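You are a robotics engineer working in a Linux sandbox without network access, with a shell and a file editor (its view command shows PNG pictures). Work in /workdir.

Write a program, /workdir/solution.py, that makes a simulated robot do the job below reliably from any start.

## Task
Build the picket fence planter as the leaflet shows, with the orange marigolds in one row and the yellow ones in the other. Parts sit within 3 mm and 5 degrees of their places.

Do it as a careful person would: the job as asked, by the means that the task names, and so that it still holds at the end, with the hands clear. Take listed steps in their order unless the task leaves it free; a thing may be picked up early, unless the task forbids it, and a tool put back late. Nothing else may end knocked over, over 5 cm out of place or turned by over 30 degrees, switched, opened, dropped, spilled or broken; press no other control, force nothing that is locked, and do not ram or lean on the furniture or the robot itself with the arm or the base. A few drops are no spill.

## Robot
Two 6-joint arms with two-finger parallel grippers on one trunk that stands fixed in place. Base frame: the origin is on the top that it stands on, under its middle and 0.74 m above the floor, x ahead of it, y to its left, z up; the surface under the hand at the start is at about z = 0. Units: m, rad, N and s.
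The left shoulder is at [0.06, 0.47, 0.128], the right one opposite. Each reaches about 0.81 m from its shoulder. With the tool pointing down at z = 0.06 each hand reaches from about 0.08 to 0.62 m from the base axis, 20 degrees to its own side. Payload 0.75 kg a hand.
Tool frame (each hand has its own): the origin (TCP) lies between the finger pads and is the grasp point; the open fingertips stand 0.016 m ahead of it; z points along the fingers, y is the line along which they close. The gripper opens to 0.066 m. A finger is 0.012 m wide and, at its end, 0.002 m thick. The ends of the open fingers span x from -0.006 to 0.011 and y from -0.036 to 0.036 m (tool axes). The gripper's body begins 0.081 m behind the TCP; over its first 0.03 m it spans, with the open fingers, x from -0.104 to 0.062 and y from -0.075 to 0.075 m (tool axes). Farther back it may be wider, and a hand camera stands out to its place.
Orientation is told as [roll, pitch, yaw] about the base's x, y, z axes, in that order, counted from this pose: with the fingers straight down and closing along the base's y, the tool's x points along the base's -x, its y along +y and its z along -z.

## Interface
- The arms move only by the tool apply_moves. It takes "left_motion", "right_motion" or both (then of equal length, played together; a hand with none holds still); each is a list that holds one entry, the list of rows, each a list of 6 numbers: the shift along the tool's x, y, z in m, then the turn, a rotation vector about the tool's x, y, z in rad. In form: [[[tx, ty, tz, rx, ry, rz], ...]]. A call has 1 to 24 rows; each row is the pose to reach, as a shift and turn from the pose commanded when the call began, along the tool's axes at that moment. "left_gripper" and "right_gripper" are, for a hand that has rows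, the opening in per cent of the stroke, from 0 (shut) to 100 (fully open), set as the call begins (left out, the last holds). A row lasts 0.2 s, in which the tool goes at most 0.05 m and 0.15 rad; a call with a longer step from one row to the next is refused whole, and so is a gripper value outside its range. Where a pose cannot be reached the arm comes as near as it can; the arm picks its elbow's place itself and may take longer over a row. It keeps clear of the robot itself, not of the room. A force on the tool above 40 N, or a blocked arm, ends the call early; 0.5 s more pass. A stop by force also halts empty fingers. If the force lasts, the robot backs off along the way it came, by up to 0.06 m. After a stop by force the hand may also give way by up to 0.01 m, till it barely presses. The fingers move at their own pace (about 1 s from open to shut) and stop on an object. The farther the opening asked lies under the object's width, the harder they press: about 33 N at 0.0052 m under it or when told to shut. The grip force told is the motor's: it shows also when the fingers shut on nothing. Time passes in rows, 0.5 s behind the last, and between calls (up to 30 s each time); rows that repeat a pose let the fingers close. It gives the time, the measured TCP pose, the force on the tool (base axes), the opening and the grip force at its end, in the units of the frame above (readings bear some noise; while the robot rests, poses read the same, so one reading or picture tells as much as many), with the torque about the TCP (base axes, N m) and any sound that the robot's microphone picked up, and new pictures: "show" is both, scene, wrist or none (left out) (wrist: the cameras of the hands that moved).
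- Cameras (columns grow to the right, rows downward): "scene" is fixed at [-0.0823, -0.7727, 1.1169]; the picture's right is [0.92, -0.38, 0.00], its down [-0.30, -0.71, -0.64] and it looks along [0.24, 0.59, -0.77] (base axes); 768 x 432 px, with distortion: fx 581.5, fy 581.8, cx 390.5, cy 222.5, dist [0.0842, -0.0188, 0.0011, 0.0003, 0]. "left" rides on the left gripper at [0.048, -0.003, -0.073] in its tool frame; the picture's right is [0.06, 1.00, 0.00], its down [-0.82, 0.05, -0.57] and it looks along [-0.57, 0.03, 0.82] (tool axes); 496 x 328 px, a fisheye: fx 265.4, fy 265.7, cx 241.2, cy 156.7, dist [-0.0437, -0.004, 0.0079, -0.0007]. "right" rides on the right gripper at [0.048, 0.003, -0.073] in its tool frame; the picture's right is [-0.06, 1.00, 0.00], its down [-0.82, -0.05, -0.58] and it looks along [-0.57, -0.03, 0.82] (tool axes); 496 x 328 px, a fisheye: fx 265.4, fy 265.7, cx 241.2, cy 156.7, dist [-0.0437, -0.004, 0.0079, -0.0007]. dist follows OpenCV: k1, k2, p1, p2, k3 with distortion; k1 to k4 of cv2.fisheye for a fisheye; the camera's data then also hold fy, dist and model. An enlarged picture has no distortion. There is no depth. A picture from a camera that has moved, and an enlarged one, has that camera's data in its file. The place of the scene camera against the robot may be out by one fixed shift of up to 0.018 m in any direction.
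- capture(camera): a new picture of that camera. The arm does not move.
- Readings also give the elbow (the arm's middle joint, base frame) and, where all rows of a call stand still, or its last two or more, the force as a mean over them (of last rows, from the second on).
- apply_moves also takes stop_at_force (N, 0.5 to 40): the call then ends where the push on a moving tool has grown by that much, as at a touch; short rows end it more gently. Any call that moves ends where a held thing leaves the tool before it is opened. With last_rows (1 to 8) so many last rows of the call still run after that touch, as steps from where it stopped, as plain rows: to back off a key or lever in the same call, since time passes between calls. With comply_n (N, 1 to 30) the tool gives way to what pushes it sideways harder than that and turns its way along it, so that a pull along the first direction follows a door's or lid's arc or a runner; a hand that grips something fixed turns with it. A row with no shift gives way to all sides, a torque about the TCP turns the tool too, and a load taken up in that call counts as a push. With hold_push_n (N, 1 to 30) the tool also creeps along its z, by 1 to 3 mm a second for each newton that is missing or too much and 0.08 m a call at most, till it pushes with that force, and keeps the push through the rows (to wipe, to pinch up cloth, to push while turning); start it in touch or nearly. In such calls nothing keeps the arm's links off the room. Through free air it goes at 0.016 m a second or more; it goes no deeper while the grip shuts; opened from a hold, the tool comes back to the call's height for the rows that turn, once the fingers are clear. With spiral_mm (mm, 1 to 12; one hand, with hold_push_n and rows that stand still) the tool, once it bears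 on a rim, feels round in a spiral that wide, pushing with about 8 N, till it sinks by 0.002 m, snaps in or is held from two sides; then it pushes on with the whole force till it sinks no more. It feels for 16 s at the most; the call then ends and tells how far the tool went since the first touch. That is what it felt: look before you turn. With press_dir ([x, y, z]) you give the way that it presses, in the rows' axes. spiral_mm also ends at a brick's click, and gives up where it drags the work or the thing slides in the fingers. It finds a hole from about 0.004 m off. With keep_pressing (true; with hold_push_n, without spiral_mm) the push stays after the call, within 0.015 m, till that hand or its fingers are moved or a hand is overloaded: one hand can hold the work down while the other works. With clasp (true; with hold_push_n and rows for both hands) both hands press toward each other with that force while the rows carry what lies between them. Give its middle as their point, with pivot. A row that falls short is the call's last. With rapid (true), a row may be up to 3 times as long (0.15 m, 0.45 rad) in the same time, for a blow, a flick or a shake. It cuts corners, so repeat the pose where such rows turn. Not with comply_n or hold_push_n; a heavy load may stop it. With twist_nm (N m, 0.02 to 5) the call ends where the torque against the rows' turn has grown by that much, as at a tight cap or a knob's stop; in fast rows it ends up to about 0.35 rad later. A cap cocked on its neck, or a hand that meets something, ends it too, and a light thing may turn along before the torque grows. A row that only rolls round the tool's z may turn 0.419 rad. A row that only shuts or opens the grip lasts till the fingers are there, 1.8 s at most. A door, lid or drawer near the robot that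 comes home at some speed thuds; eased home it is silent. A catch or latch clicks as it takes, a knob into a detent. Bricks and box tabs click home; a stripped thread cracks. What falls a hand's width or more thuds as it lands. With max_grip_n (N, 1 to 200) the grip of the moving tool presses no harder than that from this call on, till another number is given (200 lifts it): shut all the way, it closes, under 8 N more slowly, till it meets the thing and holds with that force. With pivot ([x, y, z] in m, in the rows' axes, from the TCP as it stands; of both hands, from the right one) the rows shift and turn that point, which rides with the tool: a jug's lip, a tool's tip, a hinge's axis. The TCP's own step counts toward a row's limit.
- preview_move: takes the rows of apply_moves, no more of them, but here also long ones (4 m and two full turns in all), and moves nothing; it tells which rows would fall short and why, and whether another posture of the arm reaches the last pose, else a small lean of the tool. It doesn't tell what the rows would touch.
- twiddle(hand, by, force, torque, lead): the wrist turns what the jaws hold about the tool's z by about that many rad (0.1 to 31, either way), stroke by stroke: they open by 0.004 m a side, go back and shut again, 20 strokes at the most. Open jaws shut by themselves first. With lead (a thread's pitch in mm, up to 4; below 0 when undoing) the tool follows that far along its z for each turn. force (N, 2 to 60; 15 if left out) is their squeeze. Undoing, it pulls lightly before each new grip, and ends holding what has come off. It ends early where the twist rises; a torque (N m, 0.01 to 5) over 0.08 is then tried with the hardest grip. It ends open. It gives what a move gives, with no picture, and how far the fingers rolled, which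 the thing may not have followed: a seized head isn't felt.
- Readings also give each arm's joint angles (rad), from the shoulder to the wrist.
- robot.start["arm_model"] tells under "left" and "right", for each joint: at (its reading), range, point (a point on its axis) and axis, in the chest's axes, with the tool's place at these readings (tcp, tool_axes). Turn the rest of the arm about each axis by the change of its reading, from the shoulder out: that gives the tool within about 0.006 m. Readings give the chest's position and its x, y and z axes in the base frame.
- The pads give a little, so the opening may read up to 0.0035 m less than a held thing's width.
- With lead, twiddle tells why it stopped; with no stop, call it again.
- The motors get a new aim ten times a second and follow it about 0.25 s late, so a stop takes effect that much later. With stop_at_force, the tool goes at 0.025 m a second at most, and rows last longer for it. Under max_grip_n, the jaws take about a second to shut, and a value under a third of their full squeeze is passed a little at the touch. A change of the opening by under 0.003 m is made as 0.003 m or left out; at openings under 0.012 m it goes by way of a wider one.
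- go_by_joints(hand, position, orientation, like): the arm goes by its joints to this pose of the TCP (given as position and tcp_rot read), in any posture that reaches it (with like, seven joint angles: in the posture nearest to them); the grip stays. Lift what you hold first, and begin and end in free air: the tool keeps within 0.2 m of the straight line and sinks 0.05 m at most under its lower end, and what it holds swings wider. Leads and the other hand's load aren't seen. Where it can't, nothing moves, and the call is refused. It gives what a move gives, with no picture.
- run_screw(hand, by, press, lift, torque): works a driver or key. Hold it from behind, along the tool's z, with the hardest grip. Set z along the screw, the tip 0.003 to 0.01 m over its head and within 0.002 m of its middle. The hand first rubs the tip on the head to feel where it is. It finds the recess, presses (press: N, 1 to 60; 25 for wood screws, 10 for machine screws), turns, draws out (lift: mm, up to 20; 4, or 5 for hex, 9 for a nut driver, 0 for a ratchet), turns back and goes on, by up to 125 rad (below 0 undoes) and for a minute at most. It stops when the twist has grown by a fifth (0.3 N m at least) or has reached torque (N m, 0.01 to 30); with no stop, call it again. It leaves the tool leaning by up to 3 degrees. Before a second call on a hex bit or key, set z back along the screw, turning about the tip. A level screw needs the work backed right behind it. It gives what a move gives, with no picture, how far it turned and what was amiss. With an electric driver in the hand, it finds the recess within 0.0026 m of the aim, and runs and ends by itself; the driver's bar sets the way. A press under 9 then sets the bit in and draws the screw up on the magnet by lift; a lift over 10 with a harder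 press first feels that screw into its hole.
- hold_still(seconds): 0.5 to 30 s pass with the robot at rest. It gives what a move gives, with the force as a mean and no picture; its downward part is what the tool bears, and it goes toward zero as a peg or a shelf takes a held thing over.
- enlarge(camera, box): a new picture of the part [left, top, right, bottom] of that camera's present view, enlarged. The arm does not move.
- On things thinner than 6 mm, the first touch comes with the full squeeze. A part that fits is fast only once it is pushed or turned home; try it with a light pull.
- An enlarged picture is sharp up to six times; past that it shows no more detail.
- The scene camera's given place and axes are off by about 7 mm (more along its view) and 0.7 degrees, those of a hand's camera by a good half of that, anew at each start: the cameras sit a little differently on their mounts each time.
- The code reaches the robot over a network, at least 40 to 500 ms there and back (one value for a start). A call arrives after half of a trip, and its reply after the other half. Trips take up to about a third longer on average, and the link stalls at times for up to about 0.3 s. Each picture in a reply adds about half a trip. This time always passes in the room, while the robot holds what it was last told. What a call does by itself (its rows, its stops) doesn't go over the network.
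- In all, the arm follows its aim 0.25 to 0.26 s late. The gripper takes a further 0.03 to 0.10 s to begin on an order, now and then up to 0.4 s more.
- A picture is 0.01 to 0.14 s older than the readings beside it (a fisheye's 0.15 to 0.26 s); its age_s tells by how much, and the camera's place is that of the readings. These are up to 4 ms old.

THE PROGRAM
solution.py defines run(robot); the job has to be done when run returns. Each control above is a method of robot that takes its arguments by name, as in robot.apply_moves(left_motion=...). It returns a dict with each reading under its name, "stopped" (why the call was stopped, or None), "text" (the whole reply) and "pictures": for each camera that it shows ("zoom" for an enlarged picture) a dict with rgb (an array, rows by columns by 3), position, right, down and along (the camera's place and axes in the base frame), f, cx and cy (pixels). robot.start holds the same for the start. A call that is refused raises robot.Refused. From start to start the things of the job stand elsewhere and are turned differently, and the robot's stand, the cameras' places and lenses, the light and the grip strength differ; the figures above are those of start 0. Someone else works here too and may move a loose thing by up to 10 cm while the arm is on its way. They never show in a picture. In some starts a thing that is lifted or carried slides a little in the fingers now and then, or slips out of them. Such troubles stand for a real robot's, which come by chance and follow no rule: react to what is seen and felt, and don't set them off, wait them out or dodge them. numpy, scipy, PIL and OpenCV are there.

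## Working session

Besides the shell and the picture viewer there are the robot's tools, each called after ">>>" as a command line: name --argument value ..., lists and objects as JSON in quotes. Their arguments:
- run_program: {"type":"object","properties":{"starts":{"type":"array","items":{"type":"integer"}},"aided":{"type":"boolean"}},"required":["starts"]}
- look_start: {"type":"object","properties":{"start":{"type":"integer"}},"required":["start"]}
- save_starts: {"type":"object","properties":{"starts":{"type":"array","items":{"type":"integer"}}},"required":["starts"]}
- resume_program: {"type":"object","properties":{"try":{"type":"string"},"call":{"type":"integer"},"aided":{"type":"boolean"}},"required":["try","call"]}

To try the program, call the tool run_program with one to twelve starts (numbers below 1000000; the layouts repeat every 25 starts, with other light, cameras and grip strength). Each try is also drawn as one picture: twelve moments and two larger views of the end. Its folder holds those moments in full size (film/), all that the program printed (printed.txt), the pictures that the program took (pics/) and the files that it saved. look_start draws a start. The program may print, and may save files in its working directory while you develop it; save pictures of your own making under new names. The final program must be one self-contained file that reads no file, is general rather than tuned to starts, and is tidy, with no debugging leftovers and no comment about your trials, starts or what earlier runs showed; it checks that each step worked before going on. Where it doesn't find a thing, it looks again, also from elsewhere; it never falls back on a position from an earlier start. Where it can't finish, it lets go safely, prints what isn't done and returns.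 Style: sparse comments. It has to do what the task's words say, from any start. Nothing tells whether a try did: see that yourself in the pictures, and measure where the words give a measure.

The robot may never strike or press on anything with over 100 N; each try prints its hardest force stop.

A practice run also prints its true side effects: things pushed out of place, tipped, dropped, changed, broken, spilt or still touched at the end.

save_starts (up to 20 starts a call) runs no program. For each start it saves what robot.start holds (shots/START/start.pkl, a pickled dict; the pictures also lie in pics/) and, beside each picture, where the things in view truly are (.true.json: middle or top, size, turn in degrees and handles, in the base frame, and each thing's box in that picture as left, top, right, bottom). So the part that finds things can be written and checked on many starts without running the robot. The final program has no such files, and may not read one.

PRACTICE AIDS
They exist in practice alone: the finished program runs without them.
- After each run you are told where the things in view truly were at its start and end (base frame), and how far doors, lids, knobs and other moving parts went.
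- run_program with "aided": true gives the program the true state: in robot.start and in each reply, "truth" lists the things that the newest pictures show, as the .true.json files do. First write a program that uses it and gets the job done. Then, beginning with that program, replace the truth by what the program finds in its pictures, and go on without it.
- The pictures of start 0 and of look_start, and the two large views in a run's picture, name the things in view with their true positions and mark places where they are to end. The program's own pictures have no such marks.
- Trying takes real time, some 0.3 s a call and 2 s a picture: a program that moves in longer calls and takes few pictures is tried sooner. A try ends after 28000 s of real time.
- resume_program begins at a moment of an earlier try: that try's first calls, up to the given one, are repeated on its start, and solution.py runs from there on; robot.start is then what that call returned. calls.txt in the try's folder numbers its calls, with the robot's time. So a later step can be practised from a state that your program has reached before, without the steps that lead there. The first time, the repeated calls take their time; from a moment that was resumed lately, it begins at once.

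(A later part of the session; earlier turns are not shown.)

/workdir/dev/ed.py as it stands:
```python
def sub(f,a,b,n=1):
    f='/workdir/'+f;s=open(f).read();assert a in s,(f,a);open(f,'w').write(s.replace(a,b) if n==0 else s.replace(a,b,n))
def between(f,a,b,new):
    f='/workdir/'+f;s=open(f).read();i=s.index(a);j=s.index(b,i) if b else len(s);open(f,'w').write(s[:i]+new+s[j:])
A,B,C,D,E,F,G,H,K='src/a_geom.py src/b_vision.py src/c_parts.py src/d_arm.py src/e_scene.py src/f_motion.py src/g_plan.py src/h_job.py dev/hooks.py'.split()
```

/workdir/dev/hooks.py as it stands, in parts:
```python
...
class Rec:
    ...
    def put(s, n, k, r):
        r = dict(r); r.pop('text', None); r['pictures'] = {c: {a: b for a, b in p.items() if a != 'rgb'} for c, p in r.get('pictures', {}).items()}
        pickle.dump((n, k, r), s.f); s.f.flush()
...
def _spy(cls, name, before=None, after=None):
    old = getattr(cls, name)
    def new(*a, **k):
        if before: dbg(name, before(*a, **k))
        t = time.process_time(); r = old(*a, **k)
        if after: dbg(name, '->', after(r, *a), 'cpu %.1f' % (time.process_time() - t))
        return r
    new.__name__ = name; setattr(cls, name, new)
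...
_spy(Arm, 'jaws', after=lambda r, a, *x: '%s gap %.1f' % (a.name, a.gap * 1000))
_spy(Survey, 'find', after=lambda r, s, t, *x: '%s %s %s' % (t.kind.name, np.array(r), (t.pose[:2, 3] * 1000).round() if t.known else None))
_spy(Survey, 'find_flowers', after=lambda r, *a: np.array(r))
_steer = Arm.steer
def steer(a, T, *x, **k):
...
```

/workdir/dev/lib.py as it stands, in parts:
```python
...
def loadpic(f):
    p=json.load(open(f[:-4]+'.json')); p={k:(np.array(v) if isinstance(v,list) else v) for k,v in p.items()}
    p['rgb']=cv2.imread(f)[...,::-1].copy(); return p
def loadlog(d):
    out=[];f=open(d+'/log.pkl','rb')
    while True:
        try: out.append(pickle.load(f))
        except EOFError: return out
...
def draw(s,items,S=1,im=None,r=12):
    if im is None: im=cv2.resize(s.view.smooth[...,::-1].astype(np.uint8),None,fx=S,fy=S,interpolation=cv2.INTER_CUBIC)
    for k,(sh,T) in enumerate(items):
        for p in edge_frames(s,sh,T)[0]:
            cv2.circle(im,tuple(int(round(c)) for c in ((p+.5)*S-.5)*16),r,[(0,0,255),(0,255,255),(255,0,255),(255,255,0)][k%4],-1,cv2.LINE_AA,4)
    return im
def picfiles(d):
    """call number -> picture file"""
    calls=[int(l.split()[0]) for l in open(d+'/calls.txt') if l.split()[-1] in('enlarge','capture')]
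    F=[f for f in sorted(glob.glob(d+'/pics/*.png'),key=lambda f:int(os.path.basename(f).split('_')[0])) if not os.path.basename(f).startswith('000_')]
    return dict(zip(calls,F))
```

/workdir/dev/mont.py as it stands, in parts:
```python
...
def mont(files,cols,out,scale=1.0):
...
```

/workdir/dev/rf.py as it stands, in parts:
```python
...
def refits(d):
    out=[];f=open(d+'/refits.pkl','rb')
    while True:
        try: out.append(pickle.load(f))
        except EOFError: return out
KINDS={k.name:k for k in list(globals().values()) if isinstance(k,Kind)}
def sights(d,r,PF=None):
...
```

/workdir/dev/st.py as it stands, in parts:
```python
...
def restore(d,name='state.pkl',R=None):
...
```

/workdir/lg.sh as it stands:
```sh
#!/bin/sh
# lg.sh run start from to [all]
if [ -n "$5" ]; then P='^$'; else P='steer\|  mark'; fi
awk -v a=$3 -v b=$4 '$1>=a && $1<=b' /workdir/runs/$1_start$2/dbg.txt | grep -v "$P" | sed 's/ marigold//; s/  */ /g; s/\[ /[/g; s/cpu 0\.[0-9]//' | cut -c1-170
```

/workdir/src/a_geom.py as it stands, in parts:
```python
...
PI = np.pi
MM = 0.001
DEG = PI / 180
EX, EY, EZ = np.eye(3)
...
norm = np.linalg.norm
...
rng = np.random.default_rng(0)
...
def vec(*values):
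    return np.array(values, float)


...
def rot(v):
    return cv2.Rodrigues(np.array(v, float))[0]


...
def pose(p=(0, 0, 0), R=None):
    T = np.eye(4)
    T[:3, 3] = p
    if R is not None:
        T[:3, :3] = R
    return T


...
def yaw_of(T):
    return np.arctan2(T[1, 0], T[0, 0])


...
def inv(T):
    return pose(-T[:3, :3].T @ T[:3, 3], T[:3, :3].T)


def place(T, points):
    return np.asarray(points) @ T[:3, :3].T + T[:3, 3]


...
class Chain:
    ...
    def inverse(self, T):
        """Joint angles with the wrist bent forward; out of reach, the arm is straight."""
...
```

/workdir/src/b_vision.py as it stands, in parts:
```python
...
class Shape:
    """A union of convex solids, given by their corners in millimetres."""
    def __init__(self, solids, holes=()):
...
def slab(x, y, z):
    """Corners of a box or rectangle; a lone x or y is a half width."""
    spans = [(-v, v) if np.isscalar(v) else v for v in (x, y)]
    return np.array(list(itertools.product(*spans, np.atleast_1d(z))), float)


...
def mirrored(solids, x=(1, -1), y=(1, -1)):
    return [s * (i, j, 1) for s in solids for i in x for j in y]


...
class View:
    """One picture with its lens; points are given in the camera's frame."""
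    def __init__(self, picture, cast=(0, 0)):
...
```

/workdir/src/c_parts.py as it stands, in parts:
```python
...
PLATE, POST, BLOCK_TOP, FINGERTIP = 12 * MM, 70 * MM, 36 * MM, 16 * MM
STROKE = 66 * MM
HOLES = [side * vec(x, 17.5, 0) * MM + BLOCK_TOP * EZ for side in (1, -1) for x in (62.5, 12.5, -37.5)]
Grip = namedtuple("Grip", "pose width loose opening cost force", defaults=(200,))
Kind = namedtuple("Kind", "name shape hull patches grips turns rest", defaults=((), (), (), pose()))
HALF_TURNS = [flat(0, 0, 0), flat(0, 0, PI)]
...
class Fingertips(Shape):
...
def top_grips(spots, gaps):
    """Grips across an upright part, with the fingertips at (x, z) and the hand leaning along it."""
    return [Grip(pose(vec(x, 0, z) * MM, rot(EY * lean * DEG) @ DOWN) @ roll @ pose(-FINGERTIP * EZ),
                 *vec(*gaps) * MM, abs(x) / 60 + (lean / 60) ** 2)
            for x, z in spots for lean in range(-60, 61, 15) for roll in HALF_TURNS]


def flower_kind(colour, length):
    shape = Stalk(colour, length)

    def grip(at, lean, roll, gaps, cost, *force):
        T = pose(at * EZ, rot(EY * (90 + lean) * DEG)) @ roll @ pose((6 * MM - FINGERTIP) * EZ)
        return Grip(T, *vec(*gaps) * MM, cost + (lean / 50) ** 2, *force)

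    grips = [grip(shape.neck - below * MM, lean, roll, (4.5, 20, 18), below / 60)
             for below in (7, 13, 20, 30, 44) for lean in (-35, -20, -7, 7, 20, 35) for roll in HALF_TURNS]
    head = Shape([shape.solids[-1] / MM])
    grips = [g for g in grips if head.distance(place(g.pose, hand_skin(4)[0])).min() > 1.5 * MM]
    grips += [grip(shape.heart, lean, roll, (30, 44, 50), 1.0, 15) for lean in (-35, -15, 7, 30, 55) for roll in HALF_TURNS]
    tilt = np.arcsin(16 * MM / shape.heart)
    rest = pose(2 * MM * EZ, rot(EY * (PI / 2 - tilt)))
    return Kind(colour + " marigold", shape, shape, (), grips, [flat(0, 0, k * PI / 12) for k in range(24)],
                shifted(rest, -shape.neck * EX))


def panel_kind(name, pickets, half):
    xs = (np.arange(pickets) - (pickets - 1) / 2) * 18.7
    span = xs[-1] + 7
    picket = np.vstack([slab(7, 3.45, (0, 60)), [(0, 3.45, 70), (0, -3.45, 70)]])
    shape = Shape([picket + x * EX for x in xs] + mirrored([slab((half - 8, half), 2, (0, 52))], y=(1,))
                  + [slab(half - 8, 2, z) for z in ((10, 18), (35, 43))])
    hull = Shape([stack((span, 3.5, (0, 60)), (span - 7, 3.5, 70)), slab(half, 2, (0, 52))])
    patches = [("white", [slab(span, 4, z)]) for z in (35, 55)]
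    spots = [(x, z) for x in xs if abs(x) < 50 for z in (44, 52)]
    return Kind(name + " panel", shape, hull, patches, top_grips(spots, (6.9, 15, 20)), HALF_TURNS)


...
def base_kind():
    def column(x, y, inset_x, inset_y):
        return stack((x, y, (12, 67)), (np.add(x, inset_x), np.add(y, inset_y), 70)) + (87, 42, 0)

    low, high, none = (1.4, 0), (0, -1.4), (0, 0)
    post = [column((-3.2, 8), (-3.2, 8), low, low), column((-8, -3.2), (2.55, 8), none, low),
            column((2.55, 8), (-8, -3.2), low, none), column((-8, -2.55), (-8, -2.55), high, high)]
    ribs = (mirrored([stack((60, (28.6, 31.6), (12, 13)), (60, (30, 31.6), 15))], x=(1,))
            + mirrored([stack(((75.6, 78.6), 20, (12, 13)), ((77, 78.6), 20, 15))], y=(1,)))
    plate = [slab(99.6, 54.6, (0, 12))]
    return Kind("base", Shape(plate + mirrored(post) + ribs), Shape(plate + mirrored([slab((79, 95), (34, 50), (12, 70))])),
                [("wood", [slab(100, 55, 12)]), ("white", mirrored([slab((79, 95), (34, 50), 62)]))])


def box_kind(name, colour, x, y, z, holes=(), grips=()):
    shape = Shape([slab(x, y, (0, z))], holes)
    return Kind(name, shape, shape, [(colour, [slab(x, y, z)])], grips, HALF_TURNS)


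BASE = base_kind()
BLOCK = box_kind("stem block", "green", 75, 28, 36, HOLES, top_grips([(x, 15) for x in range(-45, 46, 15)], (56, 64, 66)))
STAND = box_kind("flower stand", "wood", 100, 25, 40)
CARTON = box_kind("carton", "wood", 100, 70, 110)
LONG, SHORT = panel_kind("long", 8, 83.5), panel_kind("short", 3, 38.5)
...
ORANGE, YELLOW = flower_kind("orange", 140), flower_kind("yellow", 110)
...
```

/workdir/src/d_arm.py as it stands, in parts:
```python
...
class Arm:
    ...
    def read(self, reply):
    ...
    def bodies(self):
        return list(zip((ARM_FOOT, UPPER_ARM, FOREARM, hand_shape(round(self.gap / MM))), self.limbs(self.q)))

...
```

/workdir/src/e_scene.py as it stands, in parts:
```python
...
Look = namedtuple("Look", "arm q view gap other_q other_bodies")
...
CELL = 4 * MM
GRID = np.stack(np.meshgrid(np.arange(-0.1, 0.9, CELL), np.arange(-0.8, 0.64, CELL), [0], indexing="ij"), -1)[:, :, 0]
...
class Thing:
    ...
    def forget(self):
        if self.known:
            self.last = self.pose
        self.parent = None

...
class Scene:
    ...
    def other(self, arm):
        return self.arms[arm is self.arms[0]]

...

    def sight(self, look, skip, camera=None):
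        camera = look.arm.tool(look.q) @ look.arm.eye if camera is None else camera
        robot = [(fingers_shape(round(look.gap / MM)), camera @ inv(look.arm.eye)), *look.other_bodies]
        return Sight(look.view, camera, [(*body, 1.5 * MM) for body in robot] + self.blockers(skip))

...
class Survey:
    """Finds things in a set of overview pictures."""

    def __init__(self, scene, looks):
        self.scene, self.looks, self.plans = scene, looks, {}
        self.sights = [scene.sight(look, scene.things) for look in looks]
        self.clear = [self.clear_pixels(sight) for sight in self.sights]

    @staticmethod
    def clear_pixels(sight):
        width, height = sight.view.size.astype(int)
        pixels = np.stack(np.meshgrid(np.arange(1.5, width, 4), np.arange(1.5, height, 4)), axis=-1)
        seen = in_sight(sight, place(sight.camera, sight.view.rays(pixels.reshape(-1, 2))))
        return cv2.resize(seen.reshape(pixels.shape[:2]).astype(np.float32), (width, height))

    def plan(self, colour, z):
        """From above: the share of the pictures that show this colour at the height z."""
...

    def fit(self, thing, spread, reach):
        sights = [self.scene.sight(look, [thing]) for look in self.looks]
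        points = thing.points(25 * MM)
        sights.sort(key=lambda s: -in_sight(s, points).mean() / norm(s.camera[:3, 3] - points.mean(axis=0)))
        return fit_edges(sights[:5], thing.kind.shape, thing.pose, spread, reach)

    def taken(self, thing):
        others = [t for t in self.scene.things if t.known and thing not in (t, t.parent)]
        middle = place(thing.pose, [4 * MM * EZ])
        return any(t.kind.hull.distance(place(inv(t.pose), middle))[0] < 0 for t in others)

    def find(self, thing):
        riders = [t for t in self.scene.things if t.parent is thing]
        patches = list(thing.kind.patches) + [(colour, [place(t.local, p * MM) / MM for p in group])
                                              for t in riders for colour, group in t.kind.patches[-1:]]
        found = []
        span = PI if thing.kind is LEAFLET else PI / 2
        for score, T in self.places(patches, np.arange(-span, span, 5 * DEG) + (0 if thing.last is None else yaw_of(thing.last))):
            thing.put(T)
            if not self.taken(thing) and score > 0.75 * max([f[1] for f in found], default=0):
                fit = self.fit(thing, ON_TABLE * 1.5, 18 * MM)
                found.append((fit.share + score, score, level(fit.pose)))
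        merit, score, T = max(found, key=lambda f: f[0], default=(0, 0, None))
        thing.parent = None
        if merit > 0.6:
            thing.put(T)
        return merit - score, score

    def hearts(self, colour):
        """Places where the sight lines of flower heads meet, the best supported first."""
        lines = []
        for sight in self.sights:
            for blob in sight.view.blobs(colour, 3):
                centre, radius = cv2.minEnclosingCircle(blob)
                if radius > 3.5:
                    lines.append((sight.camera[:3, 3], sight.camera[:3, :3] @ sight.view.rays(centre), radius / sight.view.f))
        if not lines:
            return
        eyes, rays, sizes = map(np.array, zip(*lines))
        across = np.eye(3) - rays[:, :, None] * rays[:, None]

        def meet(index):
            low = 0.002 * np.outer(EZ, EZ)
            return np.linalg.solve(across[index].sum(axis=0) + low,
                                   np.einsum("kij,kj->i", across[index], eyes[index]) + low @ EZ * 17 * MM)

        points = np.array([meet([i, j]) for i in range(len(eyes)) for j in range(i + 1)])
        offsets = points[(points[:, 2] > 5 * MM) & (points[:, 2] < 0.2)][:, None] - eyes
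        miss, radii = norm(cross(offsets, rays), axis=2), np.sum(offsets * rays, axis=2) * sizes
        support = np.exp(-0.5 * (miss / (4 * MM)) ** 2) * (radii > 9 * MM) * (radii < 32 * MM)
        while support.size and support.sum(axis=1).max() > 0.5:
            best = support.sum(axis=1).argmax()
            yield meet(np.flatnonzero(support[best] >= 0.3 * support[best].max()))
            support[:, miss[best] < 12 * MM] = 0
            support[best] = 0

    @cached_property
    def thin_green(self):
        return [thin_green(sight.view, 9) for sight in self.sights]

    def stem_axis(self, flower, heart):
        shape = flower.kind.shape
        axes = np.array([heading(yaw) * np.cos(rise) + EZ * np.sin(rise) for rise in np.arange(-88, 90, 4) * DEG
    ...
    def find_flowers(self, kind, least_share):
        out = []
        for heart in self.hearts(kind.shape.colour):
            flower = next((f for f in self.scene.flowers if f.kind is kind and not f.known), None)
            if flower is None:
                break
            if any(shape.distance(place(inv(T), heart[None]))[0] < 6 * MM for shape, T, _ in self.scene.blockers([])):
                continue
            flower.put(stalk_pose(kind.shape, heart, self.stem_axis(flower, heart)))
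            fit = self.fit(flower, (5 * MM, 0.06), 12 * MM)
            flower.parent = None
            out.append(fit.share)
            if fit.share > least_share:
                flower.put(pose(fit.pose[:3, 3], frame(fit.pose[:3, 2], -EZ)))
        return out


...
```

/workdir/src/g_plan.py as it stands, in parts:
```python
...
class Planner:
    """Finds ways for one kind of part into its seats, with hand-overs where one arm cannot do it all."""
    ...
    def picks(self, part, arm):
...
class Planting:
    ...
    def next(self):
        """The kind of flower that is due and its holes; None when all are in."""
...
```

View /workdir/pics/m.png

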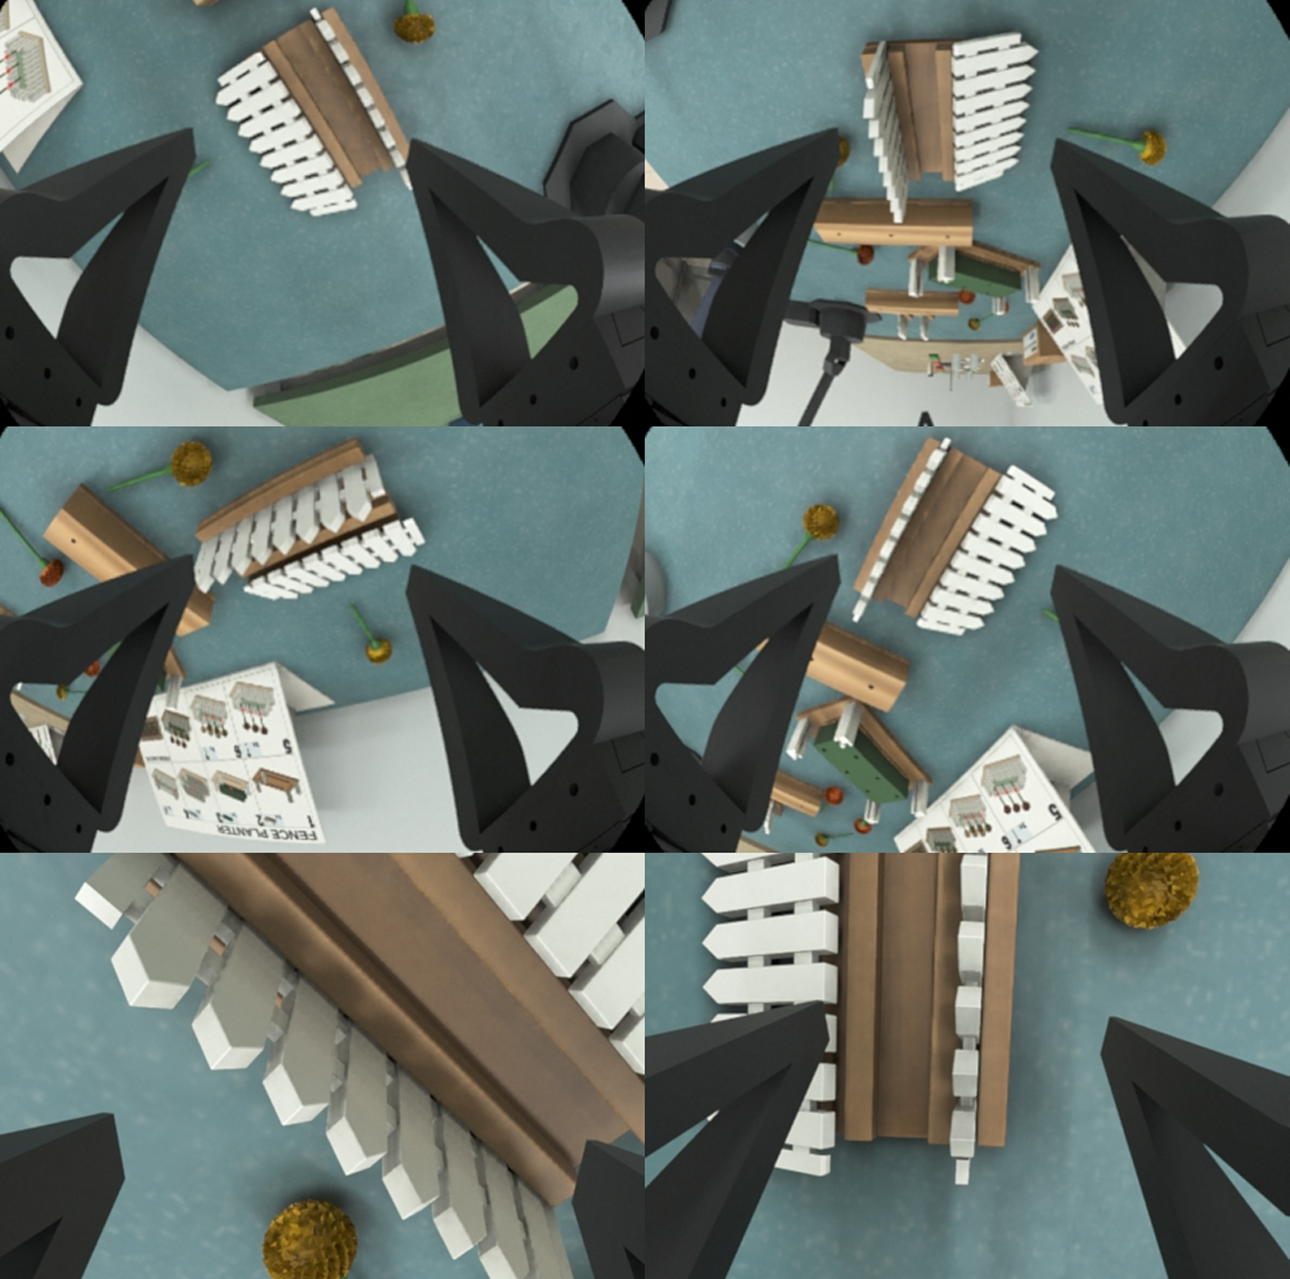

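```bash
cd /workdir; ./lg.sh 019 39 150 260 | head -24; ls runs/019_start39/*.pkl; cd dev; python - <<'E'
from st import *
d='/workdir/runs/019_start39'
sc=restore(d,'end.pkl')
for f in sc.flowers: print(f.kind.name,(f.pose[:3,3]*1000).round(),(place(f.pose,f.kind.shape.heart*EZ)*1000).round())
for t in sc.stands+sc.holders+[sc.base,sc.leaflet]: print(t.kind.name,(t.pose[:3,3]*1000).round(),round(yaw_of(t.pose)/DEG))
for f in sc.flowers[:3]:
    if f.pose[2,2]<.9:
        P=Planner(sc,ORANGE)
        for a in sc.arms: print(a.name,[(round(p.cost,2),(place(p.grip.pose,FINGERTIP*EZ)*1000).round()) for p in P.picks(f,a)])
PF=picfiles(d);print(list(PF)[:30])
ks=list(PF)[4:8]
mont([cv2.imread(PF[k])[:328] for k in ks],2,'/workdir/pics/m.png',1.2)
E
```

```text
 154 c84 find -> stem block [0.85 0.82] [204. -6.] 
 154 c84 find -> leaflet [0.7 0.69] [650. -40.] cpu 1.7
 154 c84 find -> base [0.54 0.7 ] [405. -40.] 
 154 c84 find -> long panel holder [0.57 0.54] [416. 286.] 
 154 c84 find -> short panel holder [0.48 0.54] [380. -301.] 
 154 c84 find -> flower stand [0.79 0.74] [296. -215.] 
 154 c84 find -> flower stand [0.64 0.72] [312. 111.] 
 154 c84 find -> carton [0.75 0.53] [674. -570.] 
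 154 c84 find_flowers -> [0.52 0.55 0.49] 
 154 c84 find_flowers -> [0.53 0.62 0.58] 
 154 c84 left [8.8 1.1 0.8 3.1 10.8 2.4 2.4 -0.8 -14.9 -5. 65. 48.1 2.7 -0.2 5.4 1.3 -6.7 0.1]
 154 c84 right [-4. 1.6 -0.1 -8.2 13.3 11.4 11.4 -5.1 -12.8 -60.8 -19.3 93.1 -3. 2.2 -2.4 0.5 -7.2 9.5]
 154 c84 pick -> None 
 154 c84 pick -> right stem block cost 0.26 tip[0. 0. 15.] z[0. 0. -1.] x[-1. 0. 0.] w56 at [204. -6. 0.] cpu 1.2
 175 c89 locate stem block OK sh 0.87 n 492 last 0.93/263 tries 2 [-0.1 0.1 -0. 1.1 -0.2 -1. ] fit007.jpg
 175 c89 pick -> right stem block cost 0.26 tip[0. 0. 15.] z[0. 0. -1.] x[-1. 0. 0.] w56 at [204. -7. -0.] cpu 1.2
 179 c91 locate stem block OK sh 0.85 n 641 last 0.89/149 tries 2 [-0.1 0. -0. -0.3 1.4 -0.1] fit008.jpg
 189 c101 jaws -> right gap 54.9 
 194 c106 insert right cost 0.25 stop -1 at [0. 0. 12.]
 214 c116 TROUBLE the base is not where it was ['advance', 'deliver', 'insert', 'watch']
 216 c117 jaws -> right gap 54.9 
 216 c117 search ['base']
 238 c126 find -> base [0.54 0.7 ] [376. -25.] 
 238 c126 insert right cost 0.00 stop -1 at [0. 0. 12.]
runs/019_start39/end.pkl
runs/019_start39/log.pkl
runs/019_start39/refits.pkl
runs/019_start39/state.pkl
runs/019_start39/tr116.pkl
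runs/019_start39/tr553.pkl
orange marigold [ 446. -197.    4.] [ 324. -168.   17.]
orange marigold [377. -49.  11.] [377. -55. 138.]
orange marigold [333. -73.  12.] [338. -70. 138.]
yellow marigold [372. 192.  -1.] [435. 121.  17.]
yellow marigold [ 151. -140.    1.] [  58. -161.   15.]
yellow marigold [ 184. -290.    2.] [  90. -270.   17.]
flower stand [ 296. -215.    0.] 0
flower stand [312. 111.   0.] 0
long panel holder [416. 286.   0.] 78
short panel holder [ 380. -301.    0.] -85
base [380. -28.   0.] 27
leaflet [650. -40.   0.] -90
left []
right []
[3, 4, 6, 8, 10, 12, 14, 16, 18, 20, 22, 24, 27, 29, 31, 33, 35, 37, 39, 41, 43, 45, 48, 50, 53, 55, 57, 59, 61, 64]
```

View /workdir/pics/m.png

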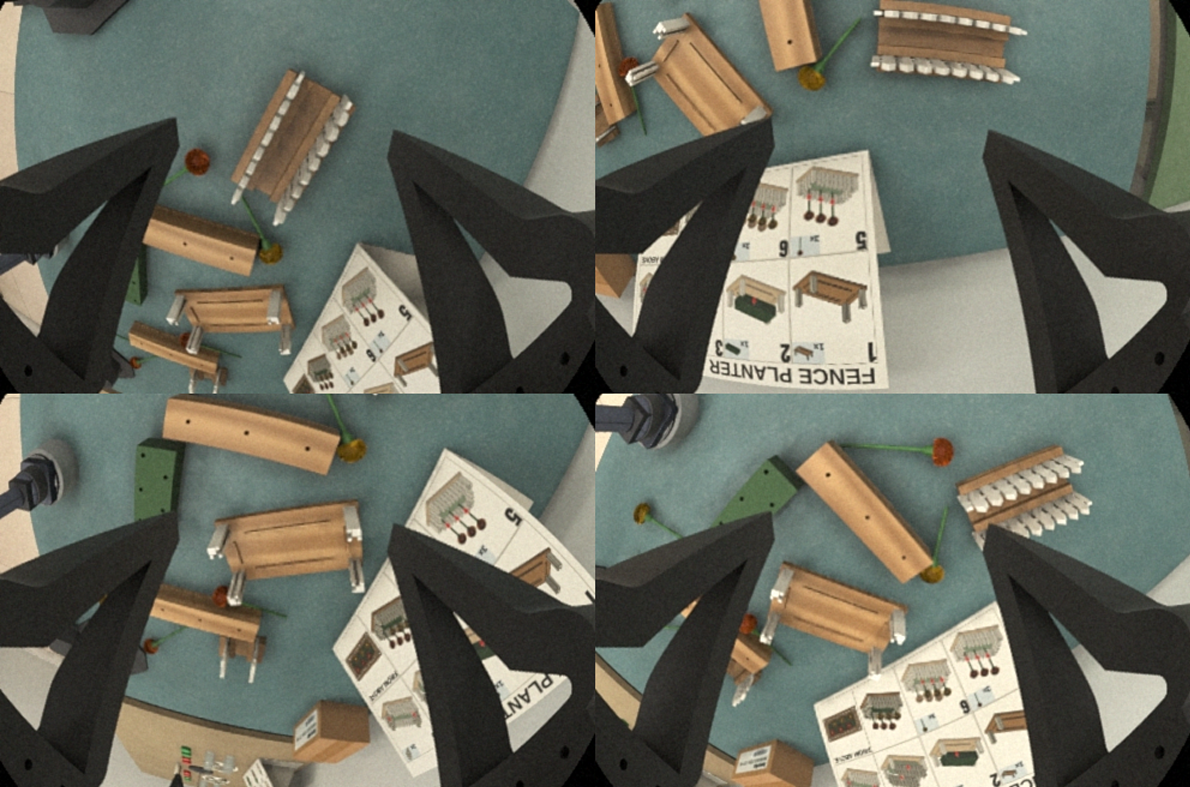

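```bash
cd /workdir/dev && python - <<'E'
from ed import *
sub(C,'''    grips = [grip(shape.neck - below * MM, lean, roll, (4.5, 20, 18), below / 60)
             for below in (7, 13, 20, 30, 44) for lean in (-35, -20, -7, 7, 20, 35) for roll in HALF_TURNS]
''','''    grips = [grip(shape.neck - below * MM, lean, roll, (4.5, 20, 18), below / 60)
             for below in (7, 13, 20, 30, 44, 58, 72, 86) if shape.neck > (below + 12) * MM
             for lean in (-35, -20, -7, 7, 20, 35) for roll in HALF_TURNS]
''')
sub(C,"    def grip(at, lean, roll, gaps, cost, *force):","    def grip(at, lean, roll, gaps, cost):")
sub(C,"cost + (lean / 50) ** 2, *force)","cost + (lean / 50) ** 2, GENTLE)")
sub(C,"(30, 44, 50), 1.0, 15)","(30, 44, 50), 1.0)")
sub(C,"STROKE = 66 * MM\n","STROKE = 66 * MM\nGENTLE = 15\n")
sub(C,'''    spots = [(x, z) for x in xs if abs(x) < 50 for z in (44, 52)]
    return Kind(name + " panel", shape, hull, patches, top_grips(spots, (6.9, 15, 20)), HALF_TURNS)
''','''    grips = top_grips([(x, z) for x in xs for z in (44, 52)], (6.9, 15, 20)) + side_grips(half - 2, 26, (52, 64, 66))
    return Kind(name + " panel", shape, hull, patches, grips, HALF_TURNS)
''')
sub(C,'''def flower_kind(''','''def side_grips(x, z, gaps):
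    """Grips across the height of a part that lies on its side."""
    return [Grip(pose(vec(end, -3, z) * MM, rot(EZ * lean * DEG) @ rot(EX * PI / 2)) @ roll @ pose(-FINGERTIP * EZ),
                 *vec(*gaps) * MM, 1.5 + (lean / 30) ** 2) for end in (x, -x) for lean in (-15, 0, 15) for roll in HALF_TURNS]


def flower_kind(''')
sub(C,"Shape(plate + mirrored([slab((79, 95), (34, 50), (12, 70))])),","Shape(plate + POST_BOXES),")
sub(C,'''BASE = base_kind()
''','''POST_BOXES = mirrored([slab((79, 95), (34, 50), (12, 70))])
POSTS = Shape(POST_BOXES)
BASE = base_kind()
''')
sub(C,'''BLOCK = box_kind("stem block", "green", 75, 28, 36, HOLES, top_grips([(x, 15) for x in range(-45, 46, 15)], (56, 64, 66)))
''','''BLOCK = box_kind("stem block", "green", 75, 28, 36, HOLES,
                 top_grips([(x, 15) for x in range(-45, 46, 15)], (56, 64, 66)) + side_grips(35, 18, (36, 50, 56)))
''')
sub(E,'''    def __init__(self, scene, looks):
        self.scene, self.looks, self.plans = scene, looks, {}
        self.sights = [scene.sight(look, scene.things) for look in looks]
        self.clear = [self.clear_pixels(sight) for sight in self.sights]
''','''    def __init__(self, scene, looks, ignored=()):
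        self.scene, self.looks, self.plans = scene, looks, {}
        self.sights = [scene.sight(look, scene.things) for look in looks]
        self.clear = [self.clear_pixels(sight._replace(blockers=[*sight.blockers, *ignored])) for sight in self.sights]
''')
between(E,'''        merit, score, T = max(found''','''    def hearts(''','''        merit, score, T = max(found, key=lambda f: f[0], default=(0, 0, None))
        thing.parent = None
        if merit > (score + 0.5 if thing.kind.grips else 0.6):
            thing.put(T)

    def attitudes(self, part):
        """Poses of any attitude in which a part fills the space that shows its colour; the likeliest first."""
        hull, step = part.kind.hull, vec(CELL, CELL, 6 * MM)
        volume = np.dstack([self.plan(part.kind.patches[0][0], k * step[2]) for k in range(18)])
        volume *= np.exp(-(norm(GRID - part.last[:3, 3] * (1, 1, 0), axis=2, keepdims=True) / 0.4) ** 2)
        half = (hull.high - hull.low) / 2
        inner, outer = rng.uniform(-1, 1, (2, 150, 3)) * np.array([half, half + 14 * MM * (half > 10 * MM)])[:, None]
        outer = outer[(np.abs(outer) > half + 3 * MM).any(axis=1)]

        def cells(middles, turns, points):
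            spots = middles[:, None] + points @ turns.inv().as_matrix()
            return tuple(np.clip(np.rint((spots - GRID[0, 0]) / step).astype(int), 0, np.array(volume.shape) - 1).T)

        for _ in range(3):
            weights = volume.ravel().astype(float) ** 6 + 1e-12
            seeds = np.unravel_index(rng.choice(volume.size, 4000, p=weights / weights.sum()), volume.shape)
            middles = GRID[0, 0] + np.transpose(seeds) * step
            turns = Rotation.from_euler("xyz", rng.uniform(-1, 1, (4000, 3)) * (PI, 0.5, PI))
            for size in np.geomspace(1, 0.1, 10):
                sunk = np.maximum(np.abs(turns.as_matrix()[:, 2]) @ half - middles[:, 2] - 2 * MM, 0)
                score = volume[cells(middles, turns, inner)].mean(axis=0) - volume[cells(middles, turns, outer)].mean(axis=0)
                best = np.argsort(20 * sunk - score)[:50].repeat(30)
                jumps = size * rng.normal(size=(len(best), 6)) * (np.arange(len(best)) % 30 > 0)[:, None]
                middles, turns = middles[best] + 12 * MM * jumps[:, :3], turns[best] * Rotation.from_rotvec(0.25 * jumps[:, 3:])
            yield pose(middles[0], turns[0].as_matrix())
            volume[cells(middles, turns, inner)] = 0

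    def find_fallen(self, part):
        """Finds a panel or the block, however it lies."""
        back = pose(-part.kind.hull.middle)
        for T in self.attitudes(part):
            fits = []
            for roll, slide in itertools.product(np.arange(0, 2 * PI, PI / 2 if part.kind is BLOCK else PI), (0, 8, -8)):
                part.put(T @ pose(slide * MM * EX, rot(EX * roll)) @ back)
                for spread, reach in ((vec(5 * MM, 4 * MM, 5 * MM, 0.15, 0.05, 0.05), 15 * MM), ((2 * MM, 0.03), 6 * MM)):
                    fits.append(self.fit(part, spread, reach, inv(back)))
                    part.put(fits[-1].pose)
            best = max(fits, key=lambda fit: fit.share * fit.count ** 0.3)
            part.put(best.pose)
            if best.share > 0.4 and best.count > 200 and not self.taken(part):
                return
        part.parent = None

''')
sub(E,"    def fit(self, thing, spread, reach):","    def fit(self, thing, *search):")
sub(E,"thing.kind.shape, thing.pose, spread, reach)","thing.kind.shape, thing.pose, *search)")
sub(E,"        out = []\n        for heart","        for heart")
sub(E,"            out.append(fit.share)\n","")
sub(E,"        return out\n","")
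sub(E,"""    def sight(self, look, skip, camera=None):""",'''    def white_things(self):
        return [(POSTS if t is self.base else t.kind.hull, t.pose, 3 * MM) for t in (self.base, self.leaflet, *self.panels) if t.known]

    def sight(self, look, skip, camera=None):''')
between(K,"_spy(Survey, 'find',","_steer =","""def _f(r, s, t, *x): return '%s sh %s %s' % (t.kind.name, np.sort([f.share for f in _S.pop('fits', [])[-12:]])[::-1][:3], ((t.pose[:3, 3] * 1000).round(), t.pose[:3, 2]) if t.known else None)
def _c0(f):
    def g(*a): _S['fits'] = []; return f(*a)
    return g
for _n in ('find', 'find_fallen'): setattr(Survey, _n, _c0(getattr(Survey, _n))); _spy(Survey, _n, after=_f)
Survey.find_flowers = _c0(Survey.find_flowers); _spy(Survey, 'find_flowers', after=lambda r, *a: np.array([f.share for f in _S['fits']]))
""")
E
cat > tf.py <<'E'
from st import *
d='/workdir/runs/019_start44';PF=picfiles(d);L=loadlog(d)
def looks(sc,ks):
    o=[]
    for k in ks:
        j=max(i for i in range(k) if 'left_position' in L[i][2])
        for a in sc.arms:a.read(L[j][2])
        a=sc.arms[L[k][1]['camera']=='right'];v=View(loadpic(PF[k]),a.cast);b=sc.other(a)
        o.append(Look(a,a.chain.inverse(v.told@inv(a.told_mount)),v,a.gap,b.q,b.bodies()))
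    return o
if __name__=='__main__':
  ims=[]
  for name,ks in (('tr173.pkl',[k for k in PF if 178<k<187]),('tr298.pkl',[k for k in PF if 300<k<309]),('tr298.pkl',[k for k in PF if 309<k<352]),('tr173.pkl',[k for k in PF if 187<k<230])):
    sc=restore(d,name);p=sc.arms[0].load or next(p for p in sc.panels if not p.known)
    if p.known: p.forget();last=p.last
    p.last=last;sc.arms[0].load=None
    for rep in range(2):
        lk=looks(sc,ks);t=time.time();S=Survey(sc,lk,sc.white_things())
        F=[];of=S.fit;S.fit=lambda *a:F.append(of(*a)) or F[-1]
        S.find_fallen(p);print(len(lk),round(time.time()-t,1),np.round([f.share for f in F[1::2]],2),p.known and (place(p.pose,p.kind.hull.middle),p.pose[:3,2]))
        if p.known and rep: ims.append(draw(sc.sight(lk[1],[p]),[(p.kind.shape,p.pose)],2,r=5)[:450,200:800])
        p.parent=None
  mont(ims,2,'/workdir/pics/m.png',1)
E
python tf.py
```

```text
4 2.4 [0.64 0.64 0.64 0.47 0.48 0.47] (array([0.4079, 0.2376, 0.0172]), array([ 0.9071,  0.0089, -0.4208]))
4 2.0 [0.47 0.48 0.48 0.64 0.64 0.64] (array([0.4079, 0.2376, 0.0172]), array([ 0.9071,  0.009 , -0.4208]))
4 2.3 [0.66 0.66 0.66 0.47 0.47 0.47] (array([0.4085, 0.2393, 0.0169]), array([ 0.9131,  0.0109, -0.4076]))
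4 2.1 [0.47 0.47 0.47 0.66 0.66 0.66] (array([0.4085, 0.2393, 0.0169]), array([ 0.9132,  0.011 , -0.4075]))
20 7.2 [0.62 0.61 0.62 0.44 0.44 0.44] (array([0.4079, 0.2393, 0.0177]), array([ 0.9133,  0.0116, -0.4072]))
20 6.3 [0.62 0.62 0.61 0.44 0.44 0.44] (array([0.4079, 0.2393, 0.0177]), array([ 0.9138,  0.0115, -0.406 ]))
20 5.8 [0.58 0.58 0.58 0.42 0.42 0.42] (array([0.407 , 0.2381, 0.0187]), array([ 0.9078,  0.0104, -0.4192]))
20 5.7 [0.43 0.42 0.42 0.58 0.58 0.58] (array([0.407 , 0.2381, 0.0187]), array([ 0.9075,  0.0103, -0.4199]))
```

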